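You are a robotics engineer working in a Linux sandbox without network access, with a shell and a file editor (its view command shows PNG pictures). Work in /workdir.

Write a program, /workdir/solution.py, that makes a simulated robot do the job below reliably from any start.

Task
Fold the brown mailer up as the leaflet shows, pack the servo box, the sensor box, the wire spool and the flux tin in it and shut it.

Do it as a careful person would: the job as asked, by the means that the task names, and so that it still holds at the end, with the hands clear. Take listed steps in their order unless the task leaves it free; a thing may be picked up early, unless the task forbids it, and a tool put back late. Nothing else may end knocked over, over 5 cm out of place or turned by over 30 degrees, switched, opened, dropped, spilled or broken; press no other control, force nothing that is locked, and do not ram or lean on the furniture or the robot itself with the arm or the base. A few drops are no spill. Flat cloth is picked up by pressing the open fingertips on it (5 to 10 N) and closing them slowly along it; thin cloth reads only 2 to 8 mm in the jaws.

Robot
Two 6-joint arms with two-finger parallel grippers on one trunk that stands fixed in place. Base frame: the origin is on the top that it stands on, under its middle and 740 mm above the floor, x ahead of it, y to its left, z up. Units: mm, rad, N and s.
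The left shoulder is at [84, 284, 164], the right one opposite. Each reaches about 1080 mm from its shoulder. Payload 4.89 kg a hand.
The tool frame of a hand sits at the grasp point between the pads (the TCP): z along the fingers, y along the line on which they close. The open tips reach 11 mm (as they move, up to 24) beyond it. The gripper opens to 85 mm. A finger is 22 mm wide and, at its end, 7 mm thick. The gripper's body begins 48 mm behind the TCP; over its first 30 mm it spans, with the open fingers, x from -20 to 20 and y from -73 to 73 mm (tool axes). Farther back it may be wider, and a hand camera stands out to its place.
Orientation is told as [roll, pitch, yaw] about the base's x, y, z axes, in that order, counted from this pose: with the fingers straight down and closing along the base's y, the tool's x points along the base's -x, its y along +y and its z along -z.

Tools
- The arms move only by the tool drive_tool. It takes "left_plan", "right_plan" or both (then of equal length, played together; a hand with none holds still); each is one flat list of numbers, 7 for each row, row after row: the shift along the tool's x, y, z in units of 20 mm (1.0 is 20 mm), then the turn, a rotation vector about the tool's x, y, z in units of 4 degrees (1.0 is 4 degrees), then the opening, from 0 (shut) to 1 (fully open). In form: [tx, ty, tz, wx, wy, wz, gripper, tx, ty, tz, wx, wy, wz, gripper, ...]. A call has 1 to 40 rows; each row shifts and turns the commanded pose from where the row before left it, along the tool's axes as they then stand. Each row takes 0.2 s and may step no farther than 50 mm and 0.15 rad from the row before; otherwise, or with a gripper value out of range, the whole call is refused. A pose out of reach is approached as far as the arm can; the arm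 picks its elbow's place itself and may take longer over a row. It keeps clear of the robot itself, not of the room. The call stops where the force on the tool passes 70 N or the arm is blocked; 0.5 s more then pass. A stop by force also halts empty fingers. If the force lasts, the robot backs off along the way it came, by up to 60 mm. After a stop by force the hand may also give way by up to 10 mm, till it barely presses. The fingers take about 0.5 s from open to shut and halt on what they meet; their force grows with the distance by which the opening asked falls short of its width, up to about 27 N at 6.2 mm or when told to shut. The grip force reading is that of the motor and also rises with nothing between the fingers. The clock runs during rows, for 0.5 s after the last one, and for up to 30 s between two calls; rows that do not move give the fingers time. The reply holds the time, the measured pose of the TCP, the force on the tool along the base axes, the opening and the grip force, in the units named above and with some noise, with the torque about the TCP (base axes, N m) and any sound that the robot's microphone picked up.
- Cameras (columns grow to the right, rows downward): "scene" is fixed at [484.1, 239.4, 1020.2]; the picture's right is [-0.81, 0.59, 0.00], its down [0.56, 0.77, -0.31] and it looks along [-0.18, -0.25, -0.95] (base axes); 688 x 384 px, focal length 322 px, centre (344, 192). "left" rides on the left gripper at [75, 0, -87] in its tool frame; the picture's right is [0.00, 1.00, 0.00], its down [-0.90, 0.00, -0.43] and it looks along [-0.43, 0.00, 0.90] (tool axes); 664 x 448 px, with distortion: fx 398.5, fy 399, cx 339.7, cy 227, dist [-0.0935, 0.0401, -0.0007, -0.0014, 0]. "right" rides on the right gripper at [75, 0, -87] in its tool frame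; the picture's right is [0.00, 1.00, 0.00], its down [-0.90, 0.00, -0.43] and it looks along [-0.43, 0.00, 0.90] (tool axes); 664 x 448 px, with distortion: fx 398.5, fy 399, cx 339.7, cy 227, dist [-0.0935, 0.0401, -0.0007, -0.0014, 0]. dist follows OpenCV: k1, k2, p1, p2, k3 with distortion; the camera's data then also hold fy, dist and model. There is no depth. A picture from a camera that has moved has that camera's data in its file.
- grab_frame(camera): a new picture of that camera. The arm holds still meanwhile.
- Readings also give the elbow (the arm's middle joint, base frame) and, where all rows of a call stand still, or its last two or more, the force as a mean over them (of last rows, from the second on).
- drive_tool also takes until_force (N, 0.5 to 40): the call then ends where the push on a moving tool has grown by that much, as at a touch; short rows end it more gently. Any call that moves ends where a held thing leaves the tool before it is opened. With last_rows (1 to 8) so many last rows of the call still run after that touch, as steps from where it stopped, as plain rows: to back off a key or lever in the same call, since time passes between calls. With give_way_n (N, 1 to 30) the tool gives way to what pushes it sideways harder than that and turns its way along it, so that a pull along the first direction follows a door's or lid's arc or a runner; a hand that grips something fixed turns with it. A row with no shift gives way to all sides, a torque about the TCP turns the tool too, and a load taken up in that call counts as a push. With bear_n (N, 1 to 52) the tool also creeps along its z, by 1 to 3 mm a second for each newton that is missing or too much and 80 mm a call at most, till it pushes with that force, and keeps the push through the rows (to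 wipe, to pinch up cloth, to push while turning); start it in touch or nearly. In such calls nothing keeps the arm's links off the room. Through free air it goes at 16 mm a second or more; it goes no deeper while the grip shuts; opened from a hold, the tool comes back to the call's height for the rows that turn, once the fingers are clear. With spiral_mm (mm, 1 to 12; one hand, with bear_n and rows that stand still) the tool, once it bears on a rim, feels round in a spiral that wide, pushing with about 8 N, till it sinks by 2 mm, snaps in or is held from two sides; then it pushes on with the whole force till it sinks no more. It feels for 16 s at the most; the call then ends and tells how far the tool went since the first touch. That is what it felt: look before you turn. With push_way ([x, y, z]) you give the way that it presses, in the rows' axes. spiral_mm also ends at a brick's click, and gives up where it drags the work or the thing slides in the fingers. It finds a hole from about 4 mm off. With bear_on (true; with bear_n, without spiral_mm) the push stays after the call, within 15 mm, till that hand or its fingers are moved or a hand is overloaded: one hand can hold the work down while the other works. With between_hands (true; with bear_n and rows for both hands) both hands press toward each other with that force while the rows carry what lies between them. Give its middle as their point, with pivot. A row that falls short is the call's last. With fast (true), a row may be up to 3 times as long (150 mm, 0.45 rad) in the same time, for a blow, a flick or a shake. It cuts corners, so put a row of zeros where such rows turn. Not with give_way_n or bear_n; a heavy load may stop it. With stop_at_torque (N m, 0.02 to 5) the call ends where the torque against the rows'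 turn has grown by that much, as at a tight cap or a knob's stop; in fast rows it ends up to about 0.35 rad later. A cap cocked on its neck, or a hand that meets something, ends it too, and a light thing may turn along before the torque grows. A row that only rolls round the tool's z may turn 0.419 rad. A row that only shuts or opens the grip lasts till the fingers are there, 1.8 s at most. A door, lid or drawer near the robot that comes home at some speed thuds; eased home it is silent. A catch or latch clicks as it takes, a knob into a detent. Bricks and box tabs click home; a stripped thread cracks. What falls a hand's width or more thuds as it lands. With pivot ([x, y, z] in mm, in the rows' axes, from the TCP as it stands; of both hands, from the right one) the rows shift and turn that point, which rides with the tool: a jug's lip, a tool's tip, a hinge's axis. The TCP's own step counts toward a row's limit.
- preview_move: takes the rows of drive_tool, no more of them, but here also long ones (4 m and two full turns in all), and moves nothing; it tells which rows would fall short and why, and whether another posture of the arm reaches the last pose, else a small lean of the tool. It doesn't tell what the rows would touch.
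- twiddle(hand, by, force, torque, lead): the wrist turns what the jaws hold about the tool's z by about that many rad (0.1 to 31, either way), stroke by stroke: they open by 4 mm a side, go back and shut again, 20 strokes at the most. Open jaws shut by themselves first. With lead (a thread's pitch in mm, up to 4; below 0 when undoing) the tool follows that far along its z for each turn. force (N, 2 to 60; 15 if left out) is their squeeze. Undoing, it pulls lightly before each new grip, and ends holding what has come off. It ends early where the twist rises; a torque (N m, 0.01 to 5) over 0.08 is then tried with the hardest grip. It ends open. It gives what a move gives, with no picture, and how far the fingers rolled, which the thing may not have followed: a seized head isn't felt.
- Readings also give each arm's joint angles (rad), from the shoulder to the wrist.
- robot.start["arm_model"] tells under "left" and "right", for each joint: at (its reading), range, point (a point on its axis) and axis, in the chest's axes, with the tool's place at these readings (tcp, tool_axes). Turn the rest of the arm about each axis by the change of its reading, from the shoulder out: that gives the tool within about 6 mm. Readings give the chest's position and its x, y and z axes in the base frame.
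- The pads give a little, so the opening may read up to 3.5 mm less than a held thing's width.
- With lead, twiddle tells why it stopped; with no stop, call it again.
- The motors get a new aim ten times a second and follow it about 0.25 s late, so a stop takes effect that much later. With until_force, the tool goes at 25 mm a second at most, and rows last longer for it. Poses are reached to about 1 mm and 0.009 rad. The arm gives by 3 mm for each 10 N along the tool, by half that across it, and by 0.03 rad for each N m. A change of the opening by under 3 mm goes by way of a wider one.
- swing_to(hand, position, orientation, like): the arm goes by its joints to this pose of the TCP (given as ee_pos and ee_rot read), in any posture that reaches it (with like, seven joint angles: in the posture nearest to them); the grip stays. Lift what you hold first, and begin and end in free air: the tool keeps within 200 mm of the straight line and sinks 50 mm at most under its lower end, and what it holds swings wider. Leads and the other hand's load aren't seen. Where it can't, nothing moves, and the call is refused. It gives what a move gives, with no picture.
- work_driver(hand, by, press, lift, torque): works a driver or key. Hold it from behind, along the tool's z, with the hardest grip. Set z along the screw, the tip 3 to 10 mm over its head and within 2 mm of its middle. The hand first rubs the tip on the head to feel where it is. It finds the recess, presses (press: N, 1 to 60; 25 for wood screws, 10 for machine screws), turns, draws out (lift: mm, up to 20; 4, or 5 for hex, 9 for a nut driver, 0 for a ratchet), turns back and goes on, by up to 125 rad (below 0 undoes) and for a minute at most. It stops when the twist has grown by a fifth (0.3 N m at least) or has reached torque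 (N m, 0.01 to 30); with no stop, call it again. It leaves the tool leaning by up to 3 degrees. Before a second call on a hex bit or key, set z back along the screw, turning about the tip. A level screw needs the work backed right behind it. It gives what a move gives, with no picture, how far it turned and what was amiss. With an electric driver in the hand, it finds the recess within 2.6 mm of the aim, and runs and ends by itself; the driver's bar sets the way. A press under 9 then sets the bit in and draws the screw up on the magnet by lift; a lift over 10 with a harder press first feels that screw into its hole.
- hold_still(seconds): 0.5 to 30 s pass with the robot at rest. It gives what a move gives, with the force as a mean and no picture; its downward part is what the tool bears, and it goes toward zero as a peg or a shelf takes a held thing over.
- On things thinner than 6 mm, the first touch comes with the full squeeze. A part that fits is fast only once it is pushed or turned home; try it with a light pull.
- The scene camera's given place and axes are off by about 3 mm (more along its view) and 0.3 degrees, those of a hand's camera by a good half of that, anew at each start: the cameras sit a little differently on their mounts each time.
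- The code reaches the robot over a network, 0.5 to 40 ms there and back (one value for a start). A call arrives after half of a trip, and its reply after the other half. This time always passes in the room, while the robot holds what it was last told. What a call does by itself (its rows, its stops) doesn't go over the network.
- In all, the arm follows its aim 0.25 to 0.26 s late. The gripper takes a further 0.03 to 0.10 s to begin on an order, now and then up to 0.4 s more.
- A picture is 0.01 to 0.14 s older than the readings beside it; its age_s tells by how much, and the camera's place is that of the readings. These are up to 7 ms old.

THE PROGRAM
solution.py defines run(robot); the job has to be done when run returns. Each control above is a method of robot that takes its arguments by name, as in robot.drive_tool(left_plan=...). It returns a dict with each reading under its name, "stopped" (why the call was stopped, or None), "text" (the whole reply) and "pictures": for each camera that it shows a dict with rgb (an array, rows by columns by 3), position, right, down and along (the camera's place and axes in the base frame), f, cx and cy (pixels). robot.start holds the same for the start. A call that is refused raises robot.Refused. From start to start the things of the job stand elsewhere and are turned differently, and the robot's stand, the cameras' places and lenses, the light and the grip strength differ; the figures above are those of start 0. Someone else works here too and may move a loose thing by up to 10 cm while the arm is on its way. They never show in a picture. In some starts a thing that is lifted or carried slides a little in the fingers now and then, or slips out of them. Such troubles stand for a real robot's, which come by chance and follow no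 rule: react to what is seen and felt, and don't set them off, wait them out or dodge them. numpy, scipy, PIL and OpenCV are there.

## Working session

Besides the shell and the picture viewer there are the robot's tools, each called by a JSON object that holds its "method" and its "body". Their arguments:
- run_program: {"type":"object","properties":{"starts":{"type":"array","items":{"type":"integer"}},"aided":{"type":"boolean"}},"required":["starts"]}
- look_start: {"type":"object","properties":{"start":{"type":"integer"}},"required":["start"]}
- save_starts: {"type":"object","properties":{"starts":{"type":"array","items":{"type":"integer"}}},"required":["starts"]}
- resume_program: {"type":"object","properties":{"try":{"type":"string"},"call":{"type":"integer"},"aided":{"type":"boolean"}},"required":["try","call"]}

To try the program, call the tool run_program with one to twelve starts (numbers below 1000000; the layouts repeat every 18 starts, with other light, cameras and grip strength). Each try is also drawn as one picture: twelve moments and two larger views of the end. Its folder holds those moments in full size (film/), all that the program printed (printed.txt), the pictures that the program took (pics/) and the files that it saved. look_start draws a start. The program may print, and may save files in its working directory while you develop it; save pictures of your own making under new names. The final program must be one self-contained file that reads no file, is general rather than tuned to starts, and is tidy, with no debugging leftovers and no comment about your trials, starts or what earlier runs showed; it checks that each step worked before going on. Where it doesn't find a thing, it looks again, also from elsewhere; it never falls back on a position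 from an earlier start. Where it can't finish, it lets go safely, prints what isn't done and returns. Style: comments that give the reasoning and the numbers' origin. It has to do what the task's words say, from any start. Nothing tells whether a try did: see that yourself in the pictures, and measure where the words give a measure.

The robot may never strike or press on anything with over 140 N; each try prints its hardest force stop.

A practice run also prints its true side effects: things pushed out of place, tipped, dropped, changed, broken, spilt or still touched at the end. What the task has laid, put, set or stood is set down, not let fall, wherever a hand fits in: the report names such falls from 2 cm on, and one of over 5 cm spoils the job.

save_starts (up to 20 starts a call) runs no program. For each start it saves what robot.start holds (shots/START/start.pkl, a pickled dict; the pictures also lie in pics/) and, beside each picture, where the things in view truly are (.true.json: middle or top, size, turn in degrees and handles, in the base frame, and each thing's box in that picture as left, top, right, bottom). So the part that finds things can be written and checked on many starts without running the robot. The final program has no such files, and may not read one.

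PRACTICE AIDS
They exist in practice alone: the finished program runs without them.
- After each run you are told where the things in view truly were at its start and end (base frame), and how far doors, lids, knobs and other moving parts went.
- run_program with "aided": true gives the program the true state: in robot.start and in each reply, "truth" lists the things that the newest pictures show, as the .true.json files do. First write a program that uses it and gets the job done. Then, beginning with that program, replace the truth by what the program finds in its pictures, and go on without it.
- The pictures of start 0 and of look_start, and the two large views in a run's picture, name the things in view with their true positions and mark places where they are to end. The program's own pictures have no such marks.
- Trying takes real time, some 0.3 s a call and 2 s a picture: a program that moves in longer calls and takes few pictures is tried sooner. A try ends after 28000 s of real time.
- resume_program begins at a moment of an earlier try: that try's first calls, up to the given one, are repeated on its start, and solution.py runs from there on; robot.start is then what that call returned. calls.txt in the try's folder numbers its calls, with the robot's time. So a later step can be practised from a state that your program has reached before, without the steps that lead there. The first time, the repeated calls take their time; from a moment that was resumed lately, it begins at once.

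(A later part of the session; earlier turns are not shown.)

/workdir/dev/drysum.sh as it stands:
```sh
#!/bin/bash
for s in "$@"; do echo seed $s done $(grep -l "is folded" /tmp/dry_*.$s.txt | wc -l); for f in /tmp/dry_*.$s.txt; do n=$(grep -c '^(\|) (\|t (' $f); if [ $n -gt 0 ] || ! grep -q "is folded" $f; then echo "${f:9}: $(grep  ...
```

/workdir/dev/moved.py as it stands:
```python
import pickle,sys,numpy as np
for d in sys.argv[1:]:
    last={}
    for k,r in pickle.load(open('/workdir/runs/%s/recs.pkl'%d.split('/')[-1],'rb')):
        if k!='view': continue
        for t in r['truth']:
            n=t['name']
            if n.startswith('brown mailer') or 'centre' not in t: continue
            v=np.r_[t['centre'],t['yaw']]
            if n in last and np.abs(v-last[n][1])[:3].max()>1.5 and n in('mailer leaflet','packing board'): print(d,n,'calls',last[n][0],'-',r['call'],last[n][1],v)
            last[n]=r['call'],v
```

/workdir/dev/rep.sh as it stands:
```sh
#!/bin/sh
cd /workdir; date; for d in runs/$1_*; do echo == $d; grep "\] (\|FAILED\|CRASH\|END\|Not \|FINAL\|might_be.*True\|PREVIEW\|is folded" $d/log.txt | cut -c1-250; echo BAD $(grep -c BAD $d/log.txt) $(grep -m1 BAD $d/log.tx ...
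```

{"method": "run_program", "body": {"starts": [139,157,116,118,123,127,137,110], "aided": true}}

```text
start 139: the program ran to its end; ended at 1269 s after 610 calls; force stops 0; side effects: none; picture: runs/063_start139/film.png
truly, at the start (base frame, mm): brown mailer middle [62.0, -210.0, 2.0], turned -40.0 degrees; servo box middle [382.0, -408.0, 17.0], turned -97.0 degrees; brown mailer inside top [65.0, -207.0, 3.0], turned -40.0 degrees; sensor box middle [477.0, -519.0, 17.0], turned -107.0 degrees; wire spool middle [364.0, -497.0, 17.0], turned -101.0 degrees; flux tin middle [494.0, -431.0, 17.0], turned -81.0 degrees; mailer leaflet middle [400.0, 14.0, 133.0], turned -58.0 degrees; brown mailer right lid wing middle [250.0, -145.0, 2.0], turned to 0.0 degrees (shut 90.0, open 0.0); brown mailer tuck flap middle [222.0, -18.0, 2.0], turned to -0.0 degrees (shut 90.0, open 0.0); brown mailer right back ear middle [204.0, -218.0, 2.0], turned to 0.0 degrees (shut 90.0, open 0.0); brown mailer lid middle [170.0, -79.0, 2.0], turned to -0.0 degrees (shut 90.0, open 0.0)
truly, at the end (base frame, mm): brown mailer lid middle [211.0, -89.0, 57.0], turned to 92.2 degrees (shut 90.0, open 0.0); brown mailer left wall top middle [243.0, -173.0, 59.0], turned to 91.3 degrees (shut 90.0, open 0.0); brown mailer right wall top middle [182.0, -3.0, 59.0], turned to 92.6 degrees (shut 90.0, open 0.0); brown mailer left inner wall middle [241.0, -170.0, 31.0], turned to 87.9 degrees (shut 90.0, open 0.0); brown mailer left outer wall middle [244.0, -176.0, 31.0], turned to 89.5 degrees (shut 90.0, open 0.0); brown mailer front wall middle [265.0, -69.0, 30.0], turned to 90.0 degrees (shut 90.0, open 0.0); brown mailer tuck flap middle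 [262.0, -70.0, 29.0], turned to 87.3 degrees (shut 90.0, open 0.0); brown mailer back wall middle [159.0, -107.0, 31.0], turned to 90.2 degrees (shut 90.0, open 0.0); brown mailer right lid wing middle [184.0, -12.0, 36.0], turned to 92.9 degrees (shut 90.0, open 0.0); mailer leaflet middle [400.0, 14.0, 133.0], turned -58.0 degrees; brown mailer right inner wall middle [183.0, -7.0, 31.0], turned to 86.7 degrees (shut 90.0, open 0.0); brown mailer right outer wall middle [181.0, 0.0, 31.0], turned to 89.5 degrees (shut 90.0, open 0.0)
truly, parts that move: brown mailer right lid wing turns from 90 (shut) to 0 (open) degrees: 0 at the start, 0 to 156.5 on the way, 92.9 at the end; brown mailer tuck flap turns from 90 (shut) to 0 (open) degrees: -0 at the start, -0 to 116 on the way, 87.3 at the end; brown mailer right back ear turns from 90 (shut) to 0 (open) degrees: 0 at the start, -9.9 to 149.4 on the way, 89.5 at the end; brown mailer lid turns from 90 (shut) to 0 (open) degrees: -0 at the start, -46.7 to 92.2 on the way, 92.2 at the end; brown mailer right inner wall turns from 90 (shut) to 0 (open) degrees: 0 at the start, 0 to 99.1 on the way, 86.7 at the end; brown mailer back wall turns from 90 (shut) to 0 (open) degrees: -0 at the start, -0 to 139.6 on the way, 90.2 at the end; brown mailer left lid wing turns from 90 (shut) to 0 (open) degrees: 0 at the start, 0 to 158 on the way, 93.7 at the end; brown mailer left back ear turns from 90 (shut) to 0 (open) degrees: 0 at the start, -9.9 to 152.7 on the way, 89.5 at the end

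start 157: the program ran to its end; ended at 1258 s after 589 calls; force stops 1, the hardest at 70 N; side effects: none; picture: runs/063_start157/film.png
truly, at the start (base frame, mm): brown mailer middle [62.0, -210.0, 2.0], turned -40.0 degrees; servo box middle [382.0, -408.0, 17.0], turned -97.0 degrees; brown mailer inside top [65.0, -207.0, 3.0], turned -40.0 degrees; sensor box middle [477.0, -519.0, 17.0], turned -107.0 degrees; wire spool middle [364.0, -497.0, 17.0], turned -101.0 degrees; flux tin middle [494.0, -431.0, 17.0], turned -81.0 degrees; mailer leaflet middle [398.0, 12.0, 133.0], turned -57.0 degrees; brown mailer right lid wing middle [250.0, -145.0, 2.0], turned to 0.0 degrees (shut 90.0, open 0.0); brown mailer tuck flap middle [222.0, -18.0, 2.0], turned to -0.0 degrees (shut 90.0, open 0.0)
truly, at the end (base frame, mm): brown mailer middle [237.0, -63.0, 2.0], turned -59.0 degrees; brown mailer left wall top middle [191.0, 14.0, 59.0], turned to 92.2 degrees (shut 90.0, open 0.0); brown mailer lid middle [238.0, -63.0, 57.0], turned to 91.1 degrees (shut 90.0, open 0.0); brown mailer left lid wing middle [196.0, 6.0, 36.0], turned to 93.2 degrees (shut 90.0, open 0.0); brown mailer left inner wall middle [193.0, 11.0, 31.0], turned to 87.1 degrees (shut 90.0, open 0.0); brown mailer left outer wall middle [189.0, 17.0, 31.0], turned to 89.5 degrees (shut 90.0, open 0.0); brown mailer left front ear middle [162.0, -4.0, 31.0], turned to 89.5 degrees (shut 90.0, open 0.0); brown mailer tuck flap middle [191.0, -91.0, 29.0], turned to 88.4 degrees (shut 90.0, open 0.0); brown mailer front wall middle [187.0, -94.0, 30.0], turned to 86.6 degrees (shut 90.0, open 0.0); brown mailer right wall top middle [284.0, -141.0, 59.0],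 turned to 92.8 degrees (shut 90.0, open 0.0); brown mailer back wall middle [285.0, -35.0, 31.0], turned to 91.3 degrees (shut 90.0, open 0.0); mailer leaflet middle [400.0, 12.0, 133.0], turned -57.0 degrees; brown mailer right lid wing middle [279.0, -132.0, 36.0], turned to 93.6 degrees (shut 90.0, open 0.0); brown mailer right outer wall middle [286.0, -143.0, 31.0], turned to 89.5 degrees (shut 90.0, open 0.0); brown mailer right inner wall middle [282.0, -137.0, 31.0], turned to 86.4 degrees (shut 90.0, open 0.0); brown mailer right front ear middle [255.0, -158.0, 31.0], turned to 89.6 degrees (shut 90.0, open 0.0)
truly, parts that move: brown mailer right lid wing turns from 90 (shut) to 0 (open) degrees: 0 at the start, 0 to 157.3 on the way, 93.6 at the end; brown mailer tuck flap turns from 90 (shut) to 0 (open) degrees: -0 at the start, -0 to 115.1 on the way, 88.4 at the end; brown mailer lid turns from 90 (shut) to 0 (open) degrees: -0 at the start, -44.4 to 91.2 on the way, 91.1 at the end; brown mailer back wall turns from 90 (shut) to 0 (open) degrees: -0 at the start, -0.1 to 141 on the way, 91.3 at the end; brown mailer right back ear turns from 90 (shut) to 0 (open) degrees: 0 at the start, -12.9 to 155.2 on the way, 90 at the end; brown mailer left lid wing turns from 90 (shut) to 0 (open) degrees: 0 at the start, 0 to 156.7 on the way, 93.2 at the end; brown mailer left back ear turns from 90 (shut) to 0 (open) degrees: 0 at the start, -12.9 to 148.7 on the way, 89.5 at the end; brown mailer right outer wall turns from 90 (shut) to 0 (open) degrees: -0 at the start, -0 to 90.4 on the way, 89.5 at the end

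start 116: the program ran to its end; ended at 1511 s after 681 calls; force stops 0; side effects: none; picture: runs/063_start116/film.png
truly, at the start (base frame, mm): brown mailer middle [13.0, -237.0, 2.0], turned 5.0 degrees; servo box middle [397.0, -625.0, 17.0], turned 28.0 degrees; brown mailer inside top [13.0, -233.0, 3.0], turned 5.0 degrees; sensor box middle [433.0, -483.0, 17.0], turned 18.0 degrees; wire spool middle [479.0, -589.0, 17.0], turned 24.0 degrees; flux tin middle [351.0, -520.0, 17.0], turned 44.0 degrees; mailer leaflet middle [367.0, 27.0, 133.0], turned -37.0 degrees; packing board middle [414.0, -552.0, 4.0], turned 24.0 degrees; brown mailer right inner wall middle [199.0, -222.0, 2.0], turned to 0.0 degrees (shut 90.0, open 0.0); brown mailer right wall top middle [167.0, -224.0, 2.0], turned to 0.0 degrees (shut 90.0, open 0.0); brown mailer right back ear middle [121.0, -144.0, 2.0], turned to 0.0 degrees (shut 90.0, open 0.0); brown mailer right lid wing middle [102.0, -59.0, 2.0], turned to 0.0 degrees (shut 90.0, open 0.0); brown mailer right front ear middle [134.0, -311.0, 2.0], turned to -0.0 degrees (shut 90.0, open 0.0); brown mailer right outer wall middle [135.0, -227.0, 2.0], turned to -0.0 degrees (shut 90.0, open 0.0)
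truly, at the end (base frame, mm): brown mailer middle [486.0, -308.0, 2.0], turned 159.0 degrees; brown mailer lid middle [484.0, -313.0, 57.0], turned to 96.7 degrees (shut 90.0, open 0.0); brown mailer left wall top middle [570.0, -341.0, 60.0], turned to 89.5 degrees (shut 90.0, open 0.0); brown mailer right wall top middle [402.0, -275.0, 60.0], turned to 88.0 degrees (shut 90.0, open 0.0); brown mailer front wall middle [507.0, -255.0, 30.0], turned to 90.1 degrees (shut 90.0, open 0.0); brown mailer tuck flap middle [505.0, -260.0, 29.0], turned to 82.2 degrees (shut 90.0, open 0.0); brown mailer left lid wing middle [558.0, -343.0, 36.0], turned to 94.7 degrees (shut 90.0, open 0.0); brown mailer left inner wall middle [566.0, -339.0, 31.0], turned to 89.8 degrees (shut 90.0, open 0.0); brown mailer right lid wing middle [409.0, -284.0, 36.0], turned to 93.8 degrees (shut 90.0, open 0.0); brown mailer left outer wall middle [573.0, -342.0, 31.0], turned to 89.5 degrees (shut 90.0, open 0.0); brown mailer right inner wall middle [405.0, -276.0, 31.0], turned to 91.3 degrees (shut 90.0, open 0.0); brown mailer back wall middle [464.0, -362.0, 31.0], turned to 85.6 degrees (shut 90.0, open 0.0); brown mailer right outer wall middle [399.0, -274.0, 31.0], turned to 89.5 degrees (shut 90.0, open 0.0); brown mailer left back ear middle [557.0, -372.0, 31.0], turned to 89.5 degrees (shut 90.0, open 0.0); brown mailer right back ear middle [390.0, -306.0, 31.0], turned to 89.5 degrees (shut 90.0, open 0.0); packing board middle [414.0, -552.0, 4.0], turned 24.0 degrees
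truly, parts that move: brown mailer right inner wall turns from 90 (shut) to 0 (open) degrees: 0 at the start, 0 to 109.5 on the way, 91.3 at the end; brown mailer right wall top turns from 90 (shut) to 0 (open) degrees: 0 at the start, 0 to 99.1 on the way, 88 at the end; brown mailer right back ear turns from 90 (shut) to 0 (open) degrees: 0 at the start, -9.1 to 150.7 on the way, 89.5 at the end; brown mailer right lid wing turns from 90 (shut) to 0 (open) degrees: 0 at the start, 0 to 158 on the way, 93.8 at the end; brown mailer right front ear turns from 90 (shut) to 0 (open) degrees: -0 at the start, -27.9 to 150.1 on the way, 89.5 at the end; brown mailer right outer wall turns from 90 (shut) to 0 (open) degrees: -0 at the start, -0 to 90.5 on the way, 89.5 at the end; brown mailer tuck flap turns from 90 (shut) to 0 (open) degrees: -0 at the start, -0 to 107.9 on the way, 82.2 at the end; brown mailer lid turns from 90 (shut) to 0 (open) degrees: -0 at the start, -41.9 to 96.8 on the way, 96.7 at the end

start 118: the program ran to its end; ended at 1395 s after 669 calls; force stops 0; side effects: none; picture: runs/063_start118/film.png
truly, at the start (base frame, mm): brown mailer middle [21.0, -196.0, 2.0], turned -24.0 degrees; servo box middle [506.0, -485.0, 17.0], turned 91.0 degrees; brown mailer inside top [22.0, -192.0, 3.0], turned -24.0 degrees; sensor box middle [397.0, -389.0, 17.0], turned 81.0 degrees; wire spool middle [512.0, -395.0, 17.0], turned 87.0 degrees; flux tin middle [391.0, -479.0, 17.0], turned 107.0 degrees; mailer leaflet middle [341.0, 66.0, 133.0], turned -41.0 degrees; packing board middle [449.0, -437.0, 4.0], turned 87.0 degrees; brown mailer right lid wing middle [184.0, -81.0, 2.0], turned to 0.0 degrees (shut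 90.0, open 0.0); brown mailer tuck flap middle [121.0, 33.0, 2.0], turned to -0.0 degrees (shut 90.0, open 0.0); brown mailer right back ear middle [160.0, -165.0, 2.0], turned to 0.0 degrees (shut 90.0, open 0.0); brown mailer lid middle [89.0, -41.0, 2.0], turned to -0.0 degrees (shut 90.0, open 0.0); brown mailer right inner wall middle [192.0, -271.0, 2.0], turned to 0.0 degrees (shut 90.0, open 0.0); brown mailer right wall top middle [163.0, -258.0, 2.0], turned to 0.0 degrees (shut 90.0, open 0.0); brown mailer right outer wall middle [133.0, -245.0, 2.0], turned to -0.0 degrees (shut 90.0, open 0.0); brown mailer back wall middle [55.0, -117.0, 2.0], turned to -0.0 degrees (shut 90.0, open 0.0)
truly, at the end (base frame, mm): brown mailer middle [239.0, -120.0, 2.0], turned -9.0 degrees; brown mailer left wall top middle [150.0, -106.0, 59.0], turned to 92.8 degrees (shut 90.0, open 0.0); brown mailer left outer wall middle [147.0, -106.0, 31.0], turned to 89.5 degrees (shut 90.0, open 0.0); brown mailer left lid wing middle [160.0, -104.0, 36.0], turned to 94.4 degrees (shut 90.0, open 0.0); brown mailer left inner wall middle [154.0, -107.0, 31.0], turned to 86.5 degrees (shut 90.0, open 0.0); brown mailer left back ear middle [155.0, -74.0, 30.0], turned to 89.5 degrees (shut 90.0, open 0.0); brown mailer lid middle [240.0, -116.0, 57.0], turned to 94.5 degrees (shut 90.0, open 0.0); brown mailer right wall top middle [329.0, -133.0, 59.0], turned to 92.8 degrees (shut 90.0, open 0.0); brown mailer front wall middle [231.0, -176.0, 30.0], turned to 89.6 degrees (shut 90.0, open 0.0); brown mailer tuck flap middle [232.0, -171.0, 29.0], turned to 84.6 degrees (shut 90.0, open 0.0); brown mailer right lid wing middle [320.0, -128.0, 36.0], turned to 92.3 degrees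 (shut 90.0, open 0.0); mailer leaflet middle [341.0, 66.0, 133.0], turned -41.0 degrees; brown mailer right back ear middle [333.0, -101.0, 30.0], turned to 89.5 degrees (shut 90.0, open 0.0); brown mailer right outer wall middle [332.0, -134.0, 31.0], turned to 89.5 degrees (shut 90.0, open 0.0); brown mailer right inner wall middle [325.0, -133.0, 31.0], turned to 86.5 degrees (shut 90.0, open 0.0); brown mailer back wall middle [248.0, -63.0, 31.0], turned to 87.8 degrees (shut 90.0, open 0.0)
truly, parts that move: brown mailer right lid wing turns from 90 (shut) to 0 (open) degrees: 0 at the start, 0 to 155.4 on the way, 92.3 at the end; brown mailer tuck flap turns from 90 (shut) to 0 (open) degrees: -0 at the start, -0 to 113.7 on the way, 84.6 at the end; brown mailer right back ear turns from 90 (shut) to 0 (open) degrees: 0 at the start, -9 to 147.4 on the way, 89.5 at the end; brown mailer lid turns from 90 (shut) to 0 (open) degrees: -0 at the start, -41.6 to 94.6 on the way, 94.5 at the end; brown mailer right inner wall turns from 90 (shut) to 0 (open) degrees: 0 at the start, 0 to 108.5 on the way, 86.5 at the end; brown mailer right wall top turns from 90 (shut) to 0 (open) degrees: 0 at the start, 0 to 94.9 on the way, 92.8 at the end; brown mailer right outer wall turns from 90 (shut) to 0 (open) degrees: -0 at the start, -0 to 90.3 on the way, 89.5 at the end; brown mailer back wall turns from 90 (shut) to 0 (open) degrees: -0 at the start, -0 to 139.2 on the way, 87.8 at the end

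start 123: the program ran to its end; ended at 1314 s after 630 calls; force stops 0; side effects: none; picture: runs/063_start123/film.png
truly, at the start (base frame, mm): brown mailer middle [32.0, -207.0, 2.0], turned -16.0 degrees; servo box middle [476.0, -533.0, 17.0], turned 152.0 degrees; brown mailer inside top [34.0, -203.0, 3.0], turned -16.0 degrees; sensor box middle [339.0, -583.0, 17.0], turned 142.0 degrees; wire spool middle [399.0, -485.0, 17.0], turned 148.0 degrees; flux tin middle [415.0, -631.0, 17.0], turned 168.0 degrees; mailer leaflet middle [352.0, 60.0, 133.0], turned -32.0 degrees; packing board middle [406.0, -560.0, 4.0], turned 148.0 degrees; brown mailer right lid wing middle [178.0, -71.0, 2.0], turned to 0.0 degrees (shut 90.0, open 0.0); brown mailer right inner wall middle [212.0, -258.0, 2.0], turned to 0.0 degrees (shut 90.0, open 0.0); brown mailer right back ear middle [166.0, -157.0, 2.0], turned to 0.0 degrees (shut 90.0, open 0.0)
truly, at the end (base frame, mm): brown mailer middle [488.0, -237.0, 2.0], turned -23.0 degrees; brown mailer left wall top middle [404.0, -202.0, 60.0], turned to 90.0 degrees (shut 90.0, open 0.0); brown mailer lid middle [489.0, -232.0, 57.0], turned to 95.8 degrees (shut 90.0, open 0.0); brown mailer left lid wing middle [415.0, -201.0, 36.0], turned to 94.8 degrees (shut 90.0, open 0.0); brown mailer left inner wall middle [408.0, -203.0, 31.0], turned to 89.3 degrees (shut 90.0, open 0.0); brown mailer left outer wall middle [401.0, -201.0, 31.0], turned to 89.5 degrees (shut 90.0, open 0.0); brown mailer left back ear middle [417.0, -171.0, 31.0], turned to 89.5 degrees (shut 90.0, open 0.0); brown mailer left front ear middle [392.0, -231.0, 29.0], turned to 89.5 degrees (shut 90.0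, open 0.0); brown mailer back wall middle [510.0, -183.0, 31.0], turned to 86.6 degrees (shut 90.0, open 0.0); brown mailer tuck flap middle [468.0, -284.0, 29.0], turned to 83.3 degrees (shut 90.0, open 0.0); brown mailer front wall middle [466.0, -289.0, 30.0], turned to 89.5 degrees (shut 90.0, open 0.0); brown mailer right wall top middle [571.0, -272.0, 59.0], turned to 91.2 degrees (shut 90.0, open 0.0); brown mailer right lid wing middle [563.0, -263.0, 36.0], turned to 95.0 degrees (shut 90.0, open 0.0); brown mailer right inner wall middle [567.0, -270.0, 31.0], turned to 88.1 degrees (shut 90.0, open 0.0); brown mailer right back ear middle [584.0, -241.0, 31.0], turned to 89.5 degrees (shut 90.0, open 0.0); brown mailer right outer wall middle [574.0, -273.0, 31.0], turned to 89.5 degrees (shut 90.0, open 0.0)
truly, parts that move: brown mailer right lid wing turns from 90 (shut) to 0 (open) degrees: 0 at the start, 0 to 160.2 on the way, 95 at the end; brown mailer right inner wall turns from 90 (shut) to 0 (open) degrees: 0 at the start, 0 to 108.6 on the way, 88.1 at the end; brown mailer right back ear turns from 90 (shut) to 0 (open) degrees: 0 at the start, -8.9 to 150.8 on the way, 89.5 at the end; brown mailer tuck flap turns from 90 (shut) to 0 (open) degrees: -0 at the start, -0 to 110 on the way, 83.3 at the end; brown mailer lid turns from 90 (shut) to 0 (open) degrees: -0 at the start, -42.1 to 95.8 on the way, 95.8 at the end; brown mailer left lid wing turns from 90 (shut) to 0 (open) degrees: 0 at the start, 0 to 159.3 on the way, 94.8 at the end; brown mailer back wall turns from 90 (shut) to 0 (open) degrees: -0 at the start, -0.1 to 139.1 on the way, 86.6 at the end; brown mailer right wall top turns from 90 (shut) to 0 (open) degrees: 0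 at the start, 0 to 98.6 on the way, 91.2 at the end

start 127: the program ran to its end; ended at 1403 s after 682 calls; force stops 0; side effects: none; picture: runs/063_start127/film.png
truly, at the start (base frame, mm): brown mailer middle [32.0, -217.0, 2.0], turned -38.0 degrees; servo box middle [443.0, -481.0, 17.0], turned 131.0 degrees; brown mailer inside top [34.0, -214.0, 3.0], turned -38.0 degrees; sensor box middle [297.0, -478.0, 17.0], turned 121.0 degrees; wire spool middle [389.0, -409.0, 17.0], turned 127.0 degrees; flux tin middle [351.0, -550.0, 17.0], turned 147.0 degrees; mailer leaflet middle [367.0, 54.0, 133.0], turned -42.0 degrees
truly, at the end (base frame, mm): brown mailer middle [270.0, -123.0, 2.0], turned -26.0 degrees; brown mailer left wall top middle [189.0, -83.0, 59.0], turned to 92.3 degrees (shut 90.0, open 0.0); brown mailer lid middle [272.0, -119.0, 57.0], turned to 95.5 degrees (shut 90.0, open 0.0); brown mailer left lid wing middle [200.0, -83.0, 36.0], turned to 94.5 degrees (shut 90.0, open 0.0); brown mailer left inner wall middle [192.0, -85.0, 31.0], turned to 87.0 degrees (shut 90.0, open 0.0); brown mailer left outer wall middle [186.0, -82.0, 31.0], turned to 89.5 degrees (shut 90.0, open 0.0); brown mailer left back ear middle [204.0, -53.0, 31.0], turned to 89.5 degrees (shut 90.0, open 0.0); brown mailer left front ear middle [175.0, -111.0, 29.0], turned to 89.5 degrees (shut 90.0, open 0.0); brown mailer back wall middle [296.0, -71.0, 31.0], turned to 86.8 degrees (shut 90.0, open 0.0); brown mailer tuck flap middle [247.0, -169.0, 29.0], turned to 83.5 degrees (shut 90.0, open 0.0); brown mailer front wall middle [245.0, -174.0, 30.0], turned to 89.9 degrees (shut 90.0, open 0.0); brown mailer right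 wall top middle [351.0, -163.0, 59.0], turned to 91.7 degrees (shut 90.0, open 0.0); mailer leaflet middle [367.0, 54.0, 133.0], turned -42.0 degrees; brown mailer right lid wing middle [344.0, -154.0, 36.0], turned to 94.4 degrees (shut 90.0, open 0.0); brown mailer right inner wall middle [347.0, -161.0, 31.0], turned to 87.5 degrees (shut 90.0, open 0.0); brown mailer right back ear middle [365.0, -133.0, 31.0], turned to 89.5 degrees (shut 90.0, open 0.0)
truly, parts that move: brown mailer back wall turns from 90 (shut) to 0 (open) degrees: -0 at the start, -0 to 138 on the way, 86.8 at the end; brown mailer lid turns from 90 (shut) to 0 (open) degrees: -0 at the start, -44 to 95.6 on the way, 95.5 at the end; brown mailer right back ear turns from 90 (shut) to 0 (open) degrees: 0 at the start, -6.6 to 151.9 on the way, 89.5 at the end; brown mailer right lid wing turns from 90 (shut) to 0 (open) degrees: 0 at the start, 0 to 158.9 on the way, 94.4 at the end; brown mailer right outer wall turns from 90 (shut) to 0 (open) degrees: -0 at the start, -0 to 90.4 on the way, 89.5 at the end; brown mailer right wall top turns from 90 (shut) to 0 (open) degrees: 0 at the start, 0 to 97.6 on the way, 91.7 at the end; brown mailer right inner wall turns from 90 (shut) to 0 (open) degrees: 0 at the start, 0 to 108.8 on the way, 87.5 at the end; brown mailer tuck flap turns from 90 (shut) to 0 (open) degrees: -0 at the start, -0 to 109.6 on the way, 83.5 at the end

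start 137: the program ran to its end; ended at 1524 s after 767 calls; force stops 4, the hardest at 70 N; side effects: none; picture: runs/063_start137/film.png
truly, at the start (base frame, mm): brown mailer middle [126.0, 80.0, 2.0], turned -87.0 degrees; servo box middle [312.0, -266.0, 17.0], turned 170.0 degrees; brown mailer inside top [130.0, 81.0, 3.0], turned -87.0 degrees; sensor box middle [197.0, -355.0, 17.0], turned 160.0 degrees; wire spool middle [225.0, -244.0, 17.0], turned 166.0 degrees; flux tin middle [284.0, -377.0, 17.0], turned -174.0 degrees; brown mailer right lid wing middle [301.0, -14.0, 2.0], turned to 0.0 degrees (shut 90.0, open 0.0); mailer leaflet middle [528.0, 144.0, 133.0], turned -100.0 degrees; brown mailer tuck flap middle [375.0, 93.0, 2.0], turned to -0.0 degrees (shut 90.0, open 0.0); brown mailer lid middle [295.0, 89.0, 2.0], turned to -0.0 degrees (shut 90.0, open 0.0); brown mailer right back ear middle [216.0, -30.0, 2.0], turned to 0.0 degrees (shut 90.0, open 0.0); packing board middle [254.0, -313.0, 4.0], turned 166.0 degrees; brown mailer back wall middle [211.0, 85.0, 2.0], turned to -0.0 degrees (shut 90.0, open 0.0); brown mailer right wall top middle [134.0, -74.0, 2.0], turned to 0.0 degrees (shut 90.0, open 0.0); brown mailer right outer wall middle [132.0, -42.0, 2.0], turned to -0.0 degrees (shut 90.0, open 0.0); brown mailer left lid wing middle [291.0, 192.0, 2.0], turned to 0.0 degrees (shut 90.0, open 0.0)
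truly, at the end (base frame, mm): brown mailer middle [304.0, 142.0, 2.0], turned -62.0 degrees; brown mailer lid middle [307.0, 143.0, 57.0], turned to 94.5 degrees (shut 90.0, open 0.0); brown mailer left wall top middle [261.0, 221.0, 59.0], turned to 91.3 degrees (shut 90.0, open 0.0); brown mailer front wall middle [254.0, 115.0, 30.0], turned to 89.7 degrees (shut 90.0, open 0.0); brown mailer tuck flap middle [258.0, 117.0, 29.0], turned to 84.7 degrees (shut 90.0, open 0.0); brown mailer right wall top middle [346.0, 62.0, 60.0], turned to 88.7 degrees (shut 90.0, open 0.0); brown mailer left lid wing middle [269.0, 214.0, 36.0], turned to 94.1 degrees (shut 90.0, open 0.0); brown mailer left inner wall middle [263.0, 218.0, 31.0], turned to 88.0 degrees (shut 90.0, open 0.0); brown mailer left outer wall middle [259.0, 224.0, 31.0], turned to 89.5 degrees (shut 90.0, open 0.0); brown mailer right lid wing middle [345.0, 72.0, 36.0], turned to 93.0 degrees (shut 90.0, open 0.0); brown mailer right front ear middle [318.0, 47.0, 29.0], turned to 89.5 degrees (shut 90.0, open 0.0); brown mailer left back ear middle [290.0, 236.0, 30.0], turned to 89.5 degrees (shut 90.0, open 0.0); brown mailer right inner wall middle [344.0, 66.0, 31.0], turned to 90.6 degrees (shut 90.0, open 0.0); brown mailer back wall middle [354.0, 169.0, 31.0], turned to 87.9 degrees (shut 90.0, open 0.0); brown mailer right outer wall middle [348.0, 59.0, 31.0], turned to 89.5 degrees (shut 90.0, open 0.0); mailer leaflet middle [528.0, 144.0, 133.0], turned -100.0 degrees
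truly, parts that move: brown mailer right lid wing turns from 90 (shut) to 0 (open) degrees: 0 at the start, 0 to 156.8 on the way, 93 at the end; brown mailer tuck flap turns from 90 (shut) to 0 (open) degrees: -0 at the start, -0 to 110.5 on the way, 84.7 at the end; brown mailer lid turns from 90 (shut) to 0 (open) degrees: -0 at the start, -48.4 to 94.5 on the way, 94.5 at the end; brown mailer right back ear turns from 90 (shut) to 0 (open) degrees: 0 at the start, -10.7 to 152.4 on the way, 89.5 at the end; brown mailer back wall turns from 90 (shut) to 0 (open) degrees: -0 at the start, -0.1 to 140 on the way, 87.9 at the end; brown mailer right wall top turns from 90 (shut) to 0 (open) degrees: 0 at the start, -0.1 to 98.9 on the way, 88.7 at the end; brown mailer right outer wall turns from 90 (shut) to 0 (open) degrees: -0 at the start, -0 to 90.5 on the way, 89.5 at the end; brown mailer left lid wing turns from 90 (shut) to 0 (open) degrees: 0 at the start, 0 to 158.1 on the way, 94.1 at the end

start 110: the program ran to its end; ended at 1267 s after 613 calls; force stops 1, the hardest at 70 N; side effects: none; picture: runs/063_start110/film.png
truly, at the start (base frame, mm): brown mailer middle [323.0, -148.0, 2.0], turned 96.0 degrees; brown mailer inside top [319.0, -149.0, 3.0], turned 96.0 degrees; sensor box middle [282.0, 203.0, 17.0], turned -105.0 degrees; brown mailer front wall middle [408.0, -140.0, 2.0], turned to -0.0 degrees (shut 90.0, open 0.0); packing board middle [234.0, 256.0, 4.0], turned -99.0 degrees; brown mailer right front ear middle [395.0, -26.0, 2.0], turned to -0.0 degrees (shut 90.0, open 0.0); brown mailer left front ear middle [418.0, -254.0, 2.0], turned to -0.0 degrees (shut 90.0, open 0.0); brown mailer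 right outer wall middle [311.0, -26.0, 2.0], turned to -0.0 degrees (shut 90.0, open 0.0); brown mailer right wall top middle [308.0, 6.0, 2.0], turned to 0.0 degrees (shut 90.0, open 0.0); brown mailer right inner wall middle [305.0, 38.0, 2.0], turned to 0.0 degrees (shut 90.0, open 0.0); brown mailer left outer wall middle [335.0, -270.0, 2.0], turned to -0.0 degrees (shut 90.0, open 0.0); brown mailer left wall top middle [338.0, -302.0, 2.0], turned to 0.0 degrees (shut 90.0, open 0.0); brown mailer back wall middle [238.0, -157.0, 2.0], turned to -0.0 degrees (shut 90.0, open 0.0); brown mailer left inner wall middle [341.0, -334.0, 2.0], turned to 0.0 degrees (shut 90.0, open 0.0)
truly, at the end (base frame, mm): brown mailer middle [259.0, 70.0, 2.0], turned -19.0 degrees; brown mailer lid middle [261.0, 75.0, 57.0], turned to 95.3 degrees (shut 90.0, open 0.0); brown mailer left wall top middle [174.0, 101.0, 60.0], turned to 89.7 degrees (shut 90.0, open 0.0); brown mailer right wall top middle [344.0, 40.0, 59.0], turned to 91.6 degrees (shut 90.0, open 0.0); brown mailer back wall middle [279.0, 125.0, 31.0], turned to 87.1 degrees (shut 90.0, open 0.0); brown mailer left back ear middle [185.0, 132.0, 30.0], turned to 89.5 degrees (shut 90.0, open 0.0); brown mailer left lid wing middle [185.0, 101.0, 36.0], turned to 94.7 degrees (shut 90.0, open 0.0); brown mailer right lid wing middle [337.0, 48.0, 36.0], turned to 92.7 degrees (shut 90.0, open 0.0); brown mailer left inner wall middle [178.0, 99.0, 31.0], turned to 89.6 degrees (shut 90.0, open 0.0); brown mailer left outer wall middle [171.0, 102.0, 31.0], turned to 89.5 degrees (shut 90.0, open 0.0); brown mailer right inner wall middle [341.0, 42.0, 31.0], turned to 87.7 degrees (shut 90.0, open 0.0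); brown mailer right outer wall middle [347.0, 39.0, 31.0], turned to 89.5 degrees (shut 90.0, open 0.0); brown mailer right back ear middle [355.0, 72.0, 30.0], turned to 89.5 degrees (shut 90.0, open 0.0); packing board middle [234.0, 256.0, 4.0], turned -99.0 degrees; brown mailer left front ear middle [164.0, 71.0, 29.0], turned to 89.5 degrees (shut 90.0, open 0.0); brown mailer tuck flap middle [242.0, 22.0, 29.0], turned to 83.8 degrees (shut 90.0, open 0.0)
truly, parts that move: brown mailer front wall turns from 90 (shut) to 0 (open) degrees: -0 at the start, -0 to 145.8 on the way, 89.7 at the end; brown mailer right front ear turns from 90 (shut) to 0 (open) degrees: -0 at the start, -26.3 to 152.7 on the way, 89.5 at the end; brown mailer left front ear turns from 90 (shut) to 0 (open) degrees: -0 at the start, -26.3 to 146.2 on the way, 89.5 at the end; brown mailer right outer wall turns from 90 (shut) to 0 (open) degrees: -0 at the start, -0 to 90.4 on the way, 89.5 at the end; brown mailer right wall top turns from 90 (shut) to 0 (open) degrees: 0 at the start, 0 to 99 on the way, 91.6 at the end; brown mailer right inner wall turns from 90 (shut) to 0 (open) degrees: 0 at the start, 0 to 109.4 on the way, 87.7 at the end; brown mailer left outer wall turns from 90 (shut) to 0 (open) degrees: -0 at the start, -0 to 90.4 on the way, 89.5 at the end; brown mailer left wall top turns from 90 (shut) to 0 (open) degrees: 0 at the start, 0 to 99.1 on the way, 89.7 at the end
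```

```bash
cd /workdir && dev/rep.sh 063 | grep -v "FINAL\|END" | cut -c1-200; dev/drysum.sh 11; for k in 157 137 110; do grep -B3 "arm was stopped" runs/063_start$k/rows.txt | cut -c1-170; done
```

```text
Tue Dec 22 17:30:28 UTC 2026
== runs/063_start110
[75 t153] (the right arm was stopped: stopped in row 5 (right hand): the force on the tool passed its limit at 70 N (the readings are from after the stop); the commanded pose is now the measured one)
[134 t253] (the right hand met more than 8 N)
[410 t850] (the right arm was stopped: stopped in row 3 (right hand): the held thing left the tool; the commanded pose is now the measured one)
[410 t850] (INJECT in set_down)
[410 t850] (the wire spool is not in the fingers)
[438 t910] (INJECT in stow)
[444 t921] (set down wire spool [174.6 222.5   0. ] 8.0 )
[593 t1227]     LOOK FAILED the left arm fell short
[593 t1227] (the left arm fell short)
[594 t1228]     LOOK FAILED the left arm fell short
[594 t1228] (the left arm fell short)
[613 t1266] The mailer is folded, packed and shut.
BAD 0
      2 raise the back wall
      2 start the tuck flap
== runs/063_start116
[468 t1077] (INJECT in stow)
[470 t1080] (INJECT in set_down)
[476 t1091] (set down sensor box [ 423.  -462.5   20.1] 8.0 )
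[681 t1511] The mailer is folded, packed and shut.
BAD 0
runs/063_start116 mailer leaflet calls 592 - 665 [367.  27. 133. -37.] [375.  28. 133. -35.]
== runs/063_start118
[60 t120] (the right hand met nothing to press on)
[337 t735] (the mailer does not look as it did)
[470 t1009] (INJECT in stow)
[470 t1009] (INJECT in set_down)
[476 t1021] (set down sensor box [ 392.5 -384.8   59.7] 8.0 )
[669 t1395] The mailer is folded, packed and shut.
BAD 1 [478 t1022] look err [1.9 3.6 0.2] BAD
      2 start the front wall
== runs/063_start123
[439 t941] (the sensor box is not in the fingers)
[486 t1018] (INJECT in stow)
[492 t1032] (set down flux tin [ 415.3 -631.     0. ] 8.0 )
[630 t1314] The mailer is folded, packed and shut.
BAD 0
== runs/063_start127
[457 t974] (set down sensor box [ 413.6 -493.4  133.8] 8.0 )
[457 t974]   brought out [ 295.8 -475.2  121.8] [ 413.6 -493.4  133.8] ('right', (0, -15, np.float64(34.0)), np.float64(54.0))
[466 t989] (INJECT in stow)
[466 t989] (INJECT in set_down)
[472 t1001] (set down sensor box [ 433.4 -465.5  191.1] 8.0 )
[682 t1402] The mailer is folded, packed and shut.
BAD 0
== runs/063_start137
[163 t366] (the left arm was stopped: stopped in row 4 (left hand): the force on the tool passed its limit at 70 N (the readings are from after the stop); the commanded pose is now the measured one)
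[185 t400] (the left arm was stopped: stopped in row 6 (left hand): the force on the tool passed its limit at 70 N (the readings are from after the stop); the commanded pose is now the measured one)
[218 t459] (the left arm was stopped: stopped in row 3 (right hand): the force on the tool passed its limit at 70 N (the readings are from after the stop); the commanded pose is now the measured one)
[287 t584] (the left arm was stopped: stopped in row 23 (right hand): the force on the tool passed its limit at 70 N (the readings are from after the stop); the commanded pose is now the measured one)
[557 t1139] (set down sensor box [ 256.4 -309.1  219.3] 8.0 )
[557 t1139]   brought out [ 195.9 -357.7  160.8] [ 256.4 -309.1  219.3] ('left', (-90, 30, 50), 70)
[581 t1178] (INJECT in stow)
[581 t1178] (INJECT in set_down)
[587 t1191] (set down wire spool [ 241.6 -302.7   -1.7] 8.0 )
[611 t1228] (the flux tin does not show where it was)
[767 t1524] The mailer is folded, packed and shut.
BAD 0
      2 fold the front wall
      4 start the front wall
== runs/063_start139
[390 t861] (the sensor box is not in the fingers)
[422 t910] (INJECT in stow)
[424 t913] (INJECT in set_down)
[430 t925] (set down wire spool [ 393.3 -514.3   42.6] 8.0 )
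[453 t958] (the flux tin does not show where it was)
[610 t1269] The mailer is folded, packed and shut.
BAD 0
== runs/063_start157
[113 t254] (the mailer does not look as it did)
[122 t265] (the left arm was stopped: stopped in row 5 (left hand): the force on the tool passed its limit at 70 N (the readings are from after the stop); the commanded pose is now the measured one)
[406 t905] (INJECT in stow)
[406 t905] (INJECT in set_down)
[412 t917] (set down sensor box [ 477.8 -518.9  122.7] 8.0 )
[450 t986] (the flux tin does not show where it was)
[589 t1258] The mailer is folded, packed and shut.
BAD 2 [414 t923] look err [3.4 4.4 0.2] lid=-23(+5) tuck=29(-7) BAD
runs/063_start157 mailer leaflet calls 503 - 511 [398.  12. 133. -57.] [400.  12. 133. -57.]
seed 11 done 18
3.11.txt:  1 (the right arm has no free way);  END t=986 cpu=23 pics=87
 #120 l t262 [27.3 -9.6 26.2] F [ 0.   0.2 -0.2] w54.4  H [-0.3 -0.6  0.1] [0.6 0.7] 0   
 #121 l t264 [27.1 -9.5 25.7] F [ 0.8 -0.5  5.1] w54.8  H [-0.5  0.2  0.3] [0.6 0.7] 0   
 #122 l t265 [26.4 -8.6 25.9] F [-0.1  0.2  1.3] w54.0 be+=0 o+=0 H [ 0.2 -0.4 -0.2] [1.9 1.2] 0  stopped in row 5 (left hand): the force on the tool passed its limit at 
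[122 t265] (the left arm was stopped: stopped in row 5 (left hand): the force on the tool passed its limit at 70 N (the readings are from after the stop); the commanded p
 #161 l t364 [ -33.6 -132.    29. ] F [ 0.2  0.1 -0.4] w0.0  H [ 2.8 -2.6 33.4] [-0.3  0.2] -0   
 #162 l t365 [ -33.6 -131.8   23.8] F [-0.4 -0.1  3. ] w0.0  H [ 3.2 -2.5 33.3] [-0.3  0.2] -0   
 #163 l t366 [ -32.3 -127.2   23.9] F [ 0.3 -0.8 -0.8] w0.0  H [-0.7  0.4  6.3] [-0.3  0.2] -0  stopped in row 4 (left hand): the force on the tool passed its limit at 70
[163 t366] (the left arm was stopped: stopped in row 4 (left hand): the force on the tool passed its limit at 70 N (the readings are from after the stop); the commanded p
--
[183 t397] start the front wall
 #184 l t399 [ -32.9 -131.6   29.8] F [ 0.4  0.1 -0.2] w0.0  H [ 6.  -0.3 35.7] [-0.1  0.2] -0   
 #185 l t400 [ -32.5 -132.1   24. ] F [-2.3 -1.3 10.2] w0.0  H [0.3 0.8 7. ] [-0.1  0.2] -0  stopped in row 6 (left hand): the force on the tool passed its limit at 70 N 
[185 t400] (the left arm was stopped: stopped in row 6 (left hand): the force on the tool passed its limit at 70 N (the readings are from after the stop); the commanded p
--
 #216 l t457 [ -33.1 -123.    23.9] F [ -1.2 -12.3   6.2] w0.0  H [ 6.8 -0.4 35.4] [-1.3  2.5] -0   
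 #217 l t458 [ -33.  -122.9   23.9] F [ -2.9 -13.9   7.2] w0.0  H [ 7.3 -1.5 35.4] [-1.3  2.5] -0   
 #218 l t459 [ -33.6 -121.9   24.1] F [-0.  -0.9  0.2] w0.0 lid=-22 fe+=0 o+=0 H [-0.1 -0.6  0.4] [-1.3  4.5] -1  stopped in row 3 (right hand): the force on the tool pas
[218 t459] (the left arm was stopped: stopped in row 3 (right hand): the force on the tool passed its limit at 70 N (the readings are from after the stop); the commanded 
--
[285 t574] fold the front wall
 #286 l t578 [  29.2 -143.1   28.5] F [-0.3  1.2  0.2] w0.0  H [ 6.2 -2.5 34.7] [-0.6  1.1] -0   
 #287 l t584 [ 31.1 -35.2  48.9] F [ 0.9 -0.8  4.7] w0.0 front=138 fe+=-8 fe-=-8 o-=0 H [-1.2  0.6  5.1] [-0.   8.1] 2  stopped in row 23 (right hand): the force on the t
[287 t584] (the left arm was stopped: stopped in row 23 (right hand): the force on the tool passed its limit at 70 N (the readings are from after the stop); the commanded
 #73 r t149 [ 28.3 294.1  31.4] F [ 0.1 -0.1 -0.3] w0.0  H [ 4.1  0.5 35.8] [-0.4  0.2] -0   
 #74 r t151 [ 30.4 294.5  23.8] F [-0.4  4.2  9.9] w0.0  H [ 4.2  0.8 36.1] [-0.4  0.2] -0   
 #75 r t153 [ 30.9 288.6  24.7] F [ 5.3 -1.5  1.7] w0.0  H [ 0.2 -0.7  8. ] [-0.4  0.2] -0  stopped in row 5 (right hand): the force on the tool passed its limit at 70 N 
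[75 t153] (the right arm was stopped: stopped in row 5 (right hand): the force on the tool passed its limit at 70 N (the readings are from after the stop); the commanded 
--
 #408 r t847 [ 168.5 -182.1   34. ] F [-0.  -0.   0.2] w38.0  H [-0.7 -0.2 -0.3] [0.3 0.8] -1   
 #409 r t848 [ 168.1 -183.    44.3] F [ 0.1 -0.6 -0.3] w38.0  H [ 0.1 -0.6 -0.8] [0.3 0.8] -1   
 #410 r t850 [ 168.5 -183.3  104.1] F [ 0.1 -0.4  0. ] w0.0  H [-0.4  0.6 -0.1] [0.3 0.8] -1  stopped in row 3 (right hand): the held thing left the tool; the commanded p
[410 t850] (the right arm was stopped: stopped in row 3 (right hand): the held thing left the tool; the commanded pose is now the measured one)
```

```bash
cd /workdir
sed -n '/^\[585 /,$p' runs/063_start116/log.txt | cut -c1-200 | head -5; awk -F'[][ ]' '$2>=585' runs/063_start116/log.txt | grep -v judge | cut -c1-200; awk -F'[][ ]' '$2>=495 && $2<=512' runs/063_start157/log.txt | grep -v judge | cut -c1-200; grep room runs/063_start116/log.txt runs/063_start157/log.txt | cut -c1-260
```

```text
[592 t1325]     look err [-0.4  0.1 -0.2] w-=95(-1) 
[598 t1338]     glance m0.98 s0.00 moved [-0.1 -0.3  0. ] err [-0.4 -0.2 -0.1]  
[607 t1356]     glance m0.98 s0.00 moved [0.8 0.3 0. ] err [-0.8 -0.  -0.1]  
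[608 t1356]   prepared left [-21.9 107.8 196.6] [-34.2  -0.1 -94. ] hold (array([-106.8,    0. ,   73.5]), array([ 50. ,  -0. , -86.6])) cpu 70 real 1154 mem 244
[608 t1356] bend the tuck flap
[617 t1381]     look err [ 1.1 -0.7  0.2] lid=-18(-2) tuck=58(+0) 
[617 t1381]   slide left clamp [ 258.8 -193.   -21.8] [ 482.8 -305.   158.2] 14
[623 t1396]     glance m0.99 s0.00 moved [-2.5 -0.2 -0. ] err [-1.1 -1.8  0.1]  
[634 t1420]     glance m0.99 s0.00 moved [-0.9  1.5 -0.1] err [-0.1  0.5  0.1]  
[643 t1434]     glance m0.96 s0.00 moved [ 1.6  0.  -0.1] err [-0.3 -0.6  0. ]  
[644 t1434]   prepared right [  0.2 115.7 215.6] [ 20.8   0.  -97.8] hold (array([106.8,   0. ,  73.5]), array([-50. ,   0. , -86.6])) cpu 74 real 1212 mem 244
[644 t1434] tuck the lid in
[660 t1479]     might_be [False False False] calls 2
[666 t1484]     look err [ 0.1  0.5 -0.1] lid=97(-7) tuck=82(+8) 
[669 t1489]     glance m0.79 s0.00 moved [-0.4 -1.3 -0.4] err [-0.   1.9 -0.5]  
[670 t1489]   prepared left [  0.  -33.3  89. ] [   0.    0. -100.] hold None cpu 76 real 1254 mem 244
[670 t1489] see that the lid stays down
[675 t1497]     might_be [False False False] calls 2
[678 t1507]     look err [-2.3  1.8 -0.3] lid=97(-7) tuck=82(+8) 
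[680 t1511]     might_be [False False] calls 2
[681 t1511] FINAL front=90 back=85 lid=96 tuck=82 fe+=89 be+=89 w+=93 o+=89 t+=88 i+=91 fe-=89 be-=89 w-=94 o-=89 t-=89 i-=89
[681 t1511] The mailer is folded, packed and shut.
[681 t1511] END cpu 76 real 1265 8731 2
[497 t1081]     glance m0.78 s0.00 moved [-0.1 -0.2  0. ] err [1.7 1.  0.3]  
[503 t1090]     glance m0.93 s0.00 moved [-0.5  0.3  0.1] err [1.2 0.7 0.4]  
[504 t1090]   prepared left [-128.9  105.9  137.6] [ 42.3 -16.9 -89. ] hold (array([  0. ,  99.5, 197.3]), array([   0. ,    0.8, -100. ])) cpu 40 real 931 mem 245
[504 t1090] fold the left wing
runs/063_start116/log.txt:[0 t0]     room True table [230. -90.] 44 leaflet [372.7  23.3] -38 [(array([367.,  27.]), -37.0)] board [ 415. -555.] 24 [(array([ 414., -552.]), 24.0)] blank [  10. -235.    5.]
runs/063_start116/log.txt:[7 t10]     room True table [230. -90.] 45 leaflet [366.4  26.9] -41 [(array([367.,  27.]), -37.0)] board [ 415. -550.] 24 [(array([ 414., -552.]), 24.0)] blank [  15. -235.    5.]
runs/063_start157/log.txt:[0 t0]     room True table [240. -80.] 44 leaflet [414.2   2.3] -57 [(array([398.,  12.]), -57.0)] board [ 445. -460.] 76 [] blank [  65. -205.  -40.]
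runs/063_start157/log.txt:[8 t11]     room True table [220. -90.] 45 leaflet [403.6   8.9] -58 [(array([398.,  12.]), -57.0)] board [ 430. -465.] 80 [] blank [  65. -205.  -40.]
```

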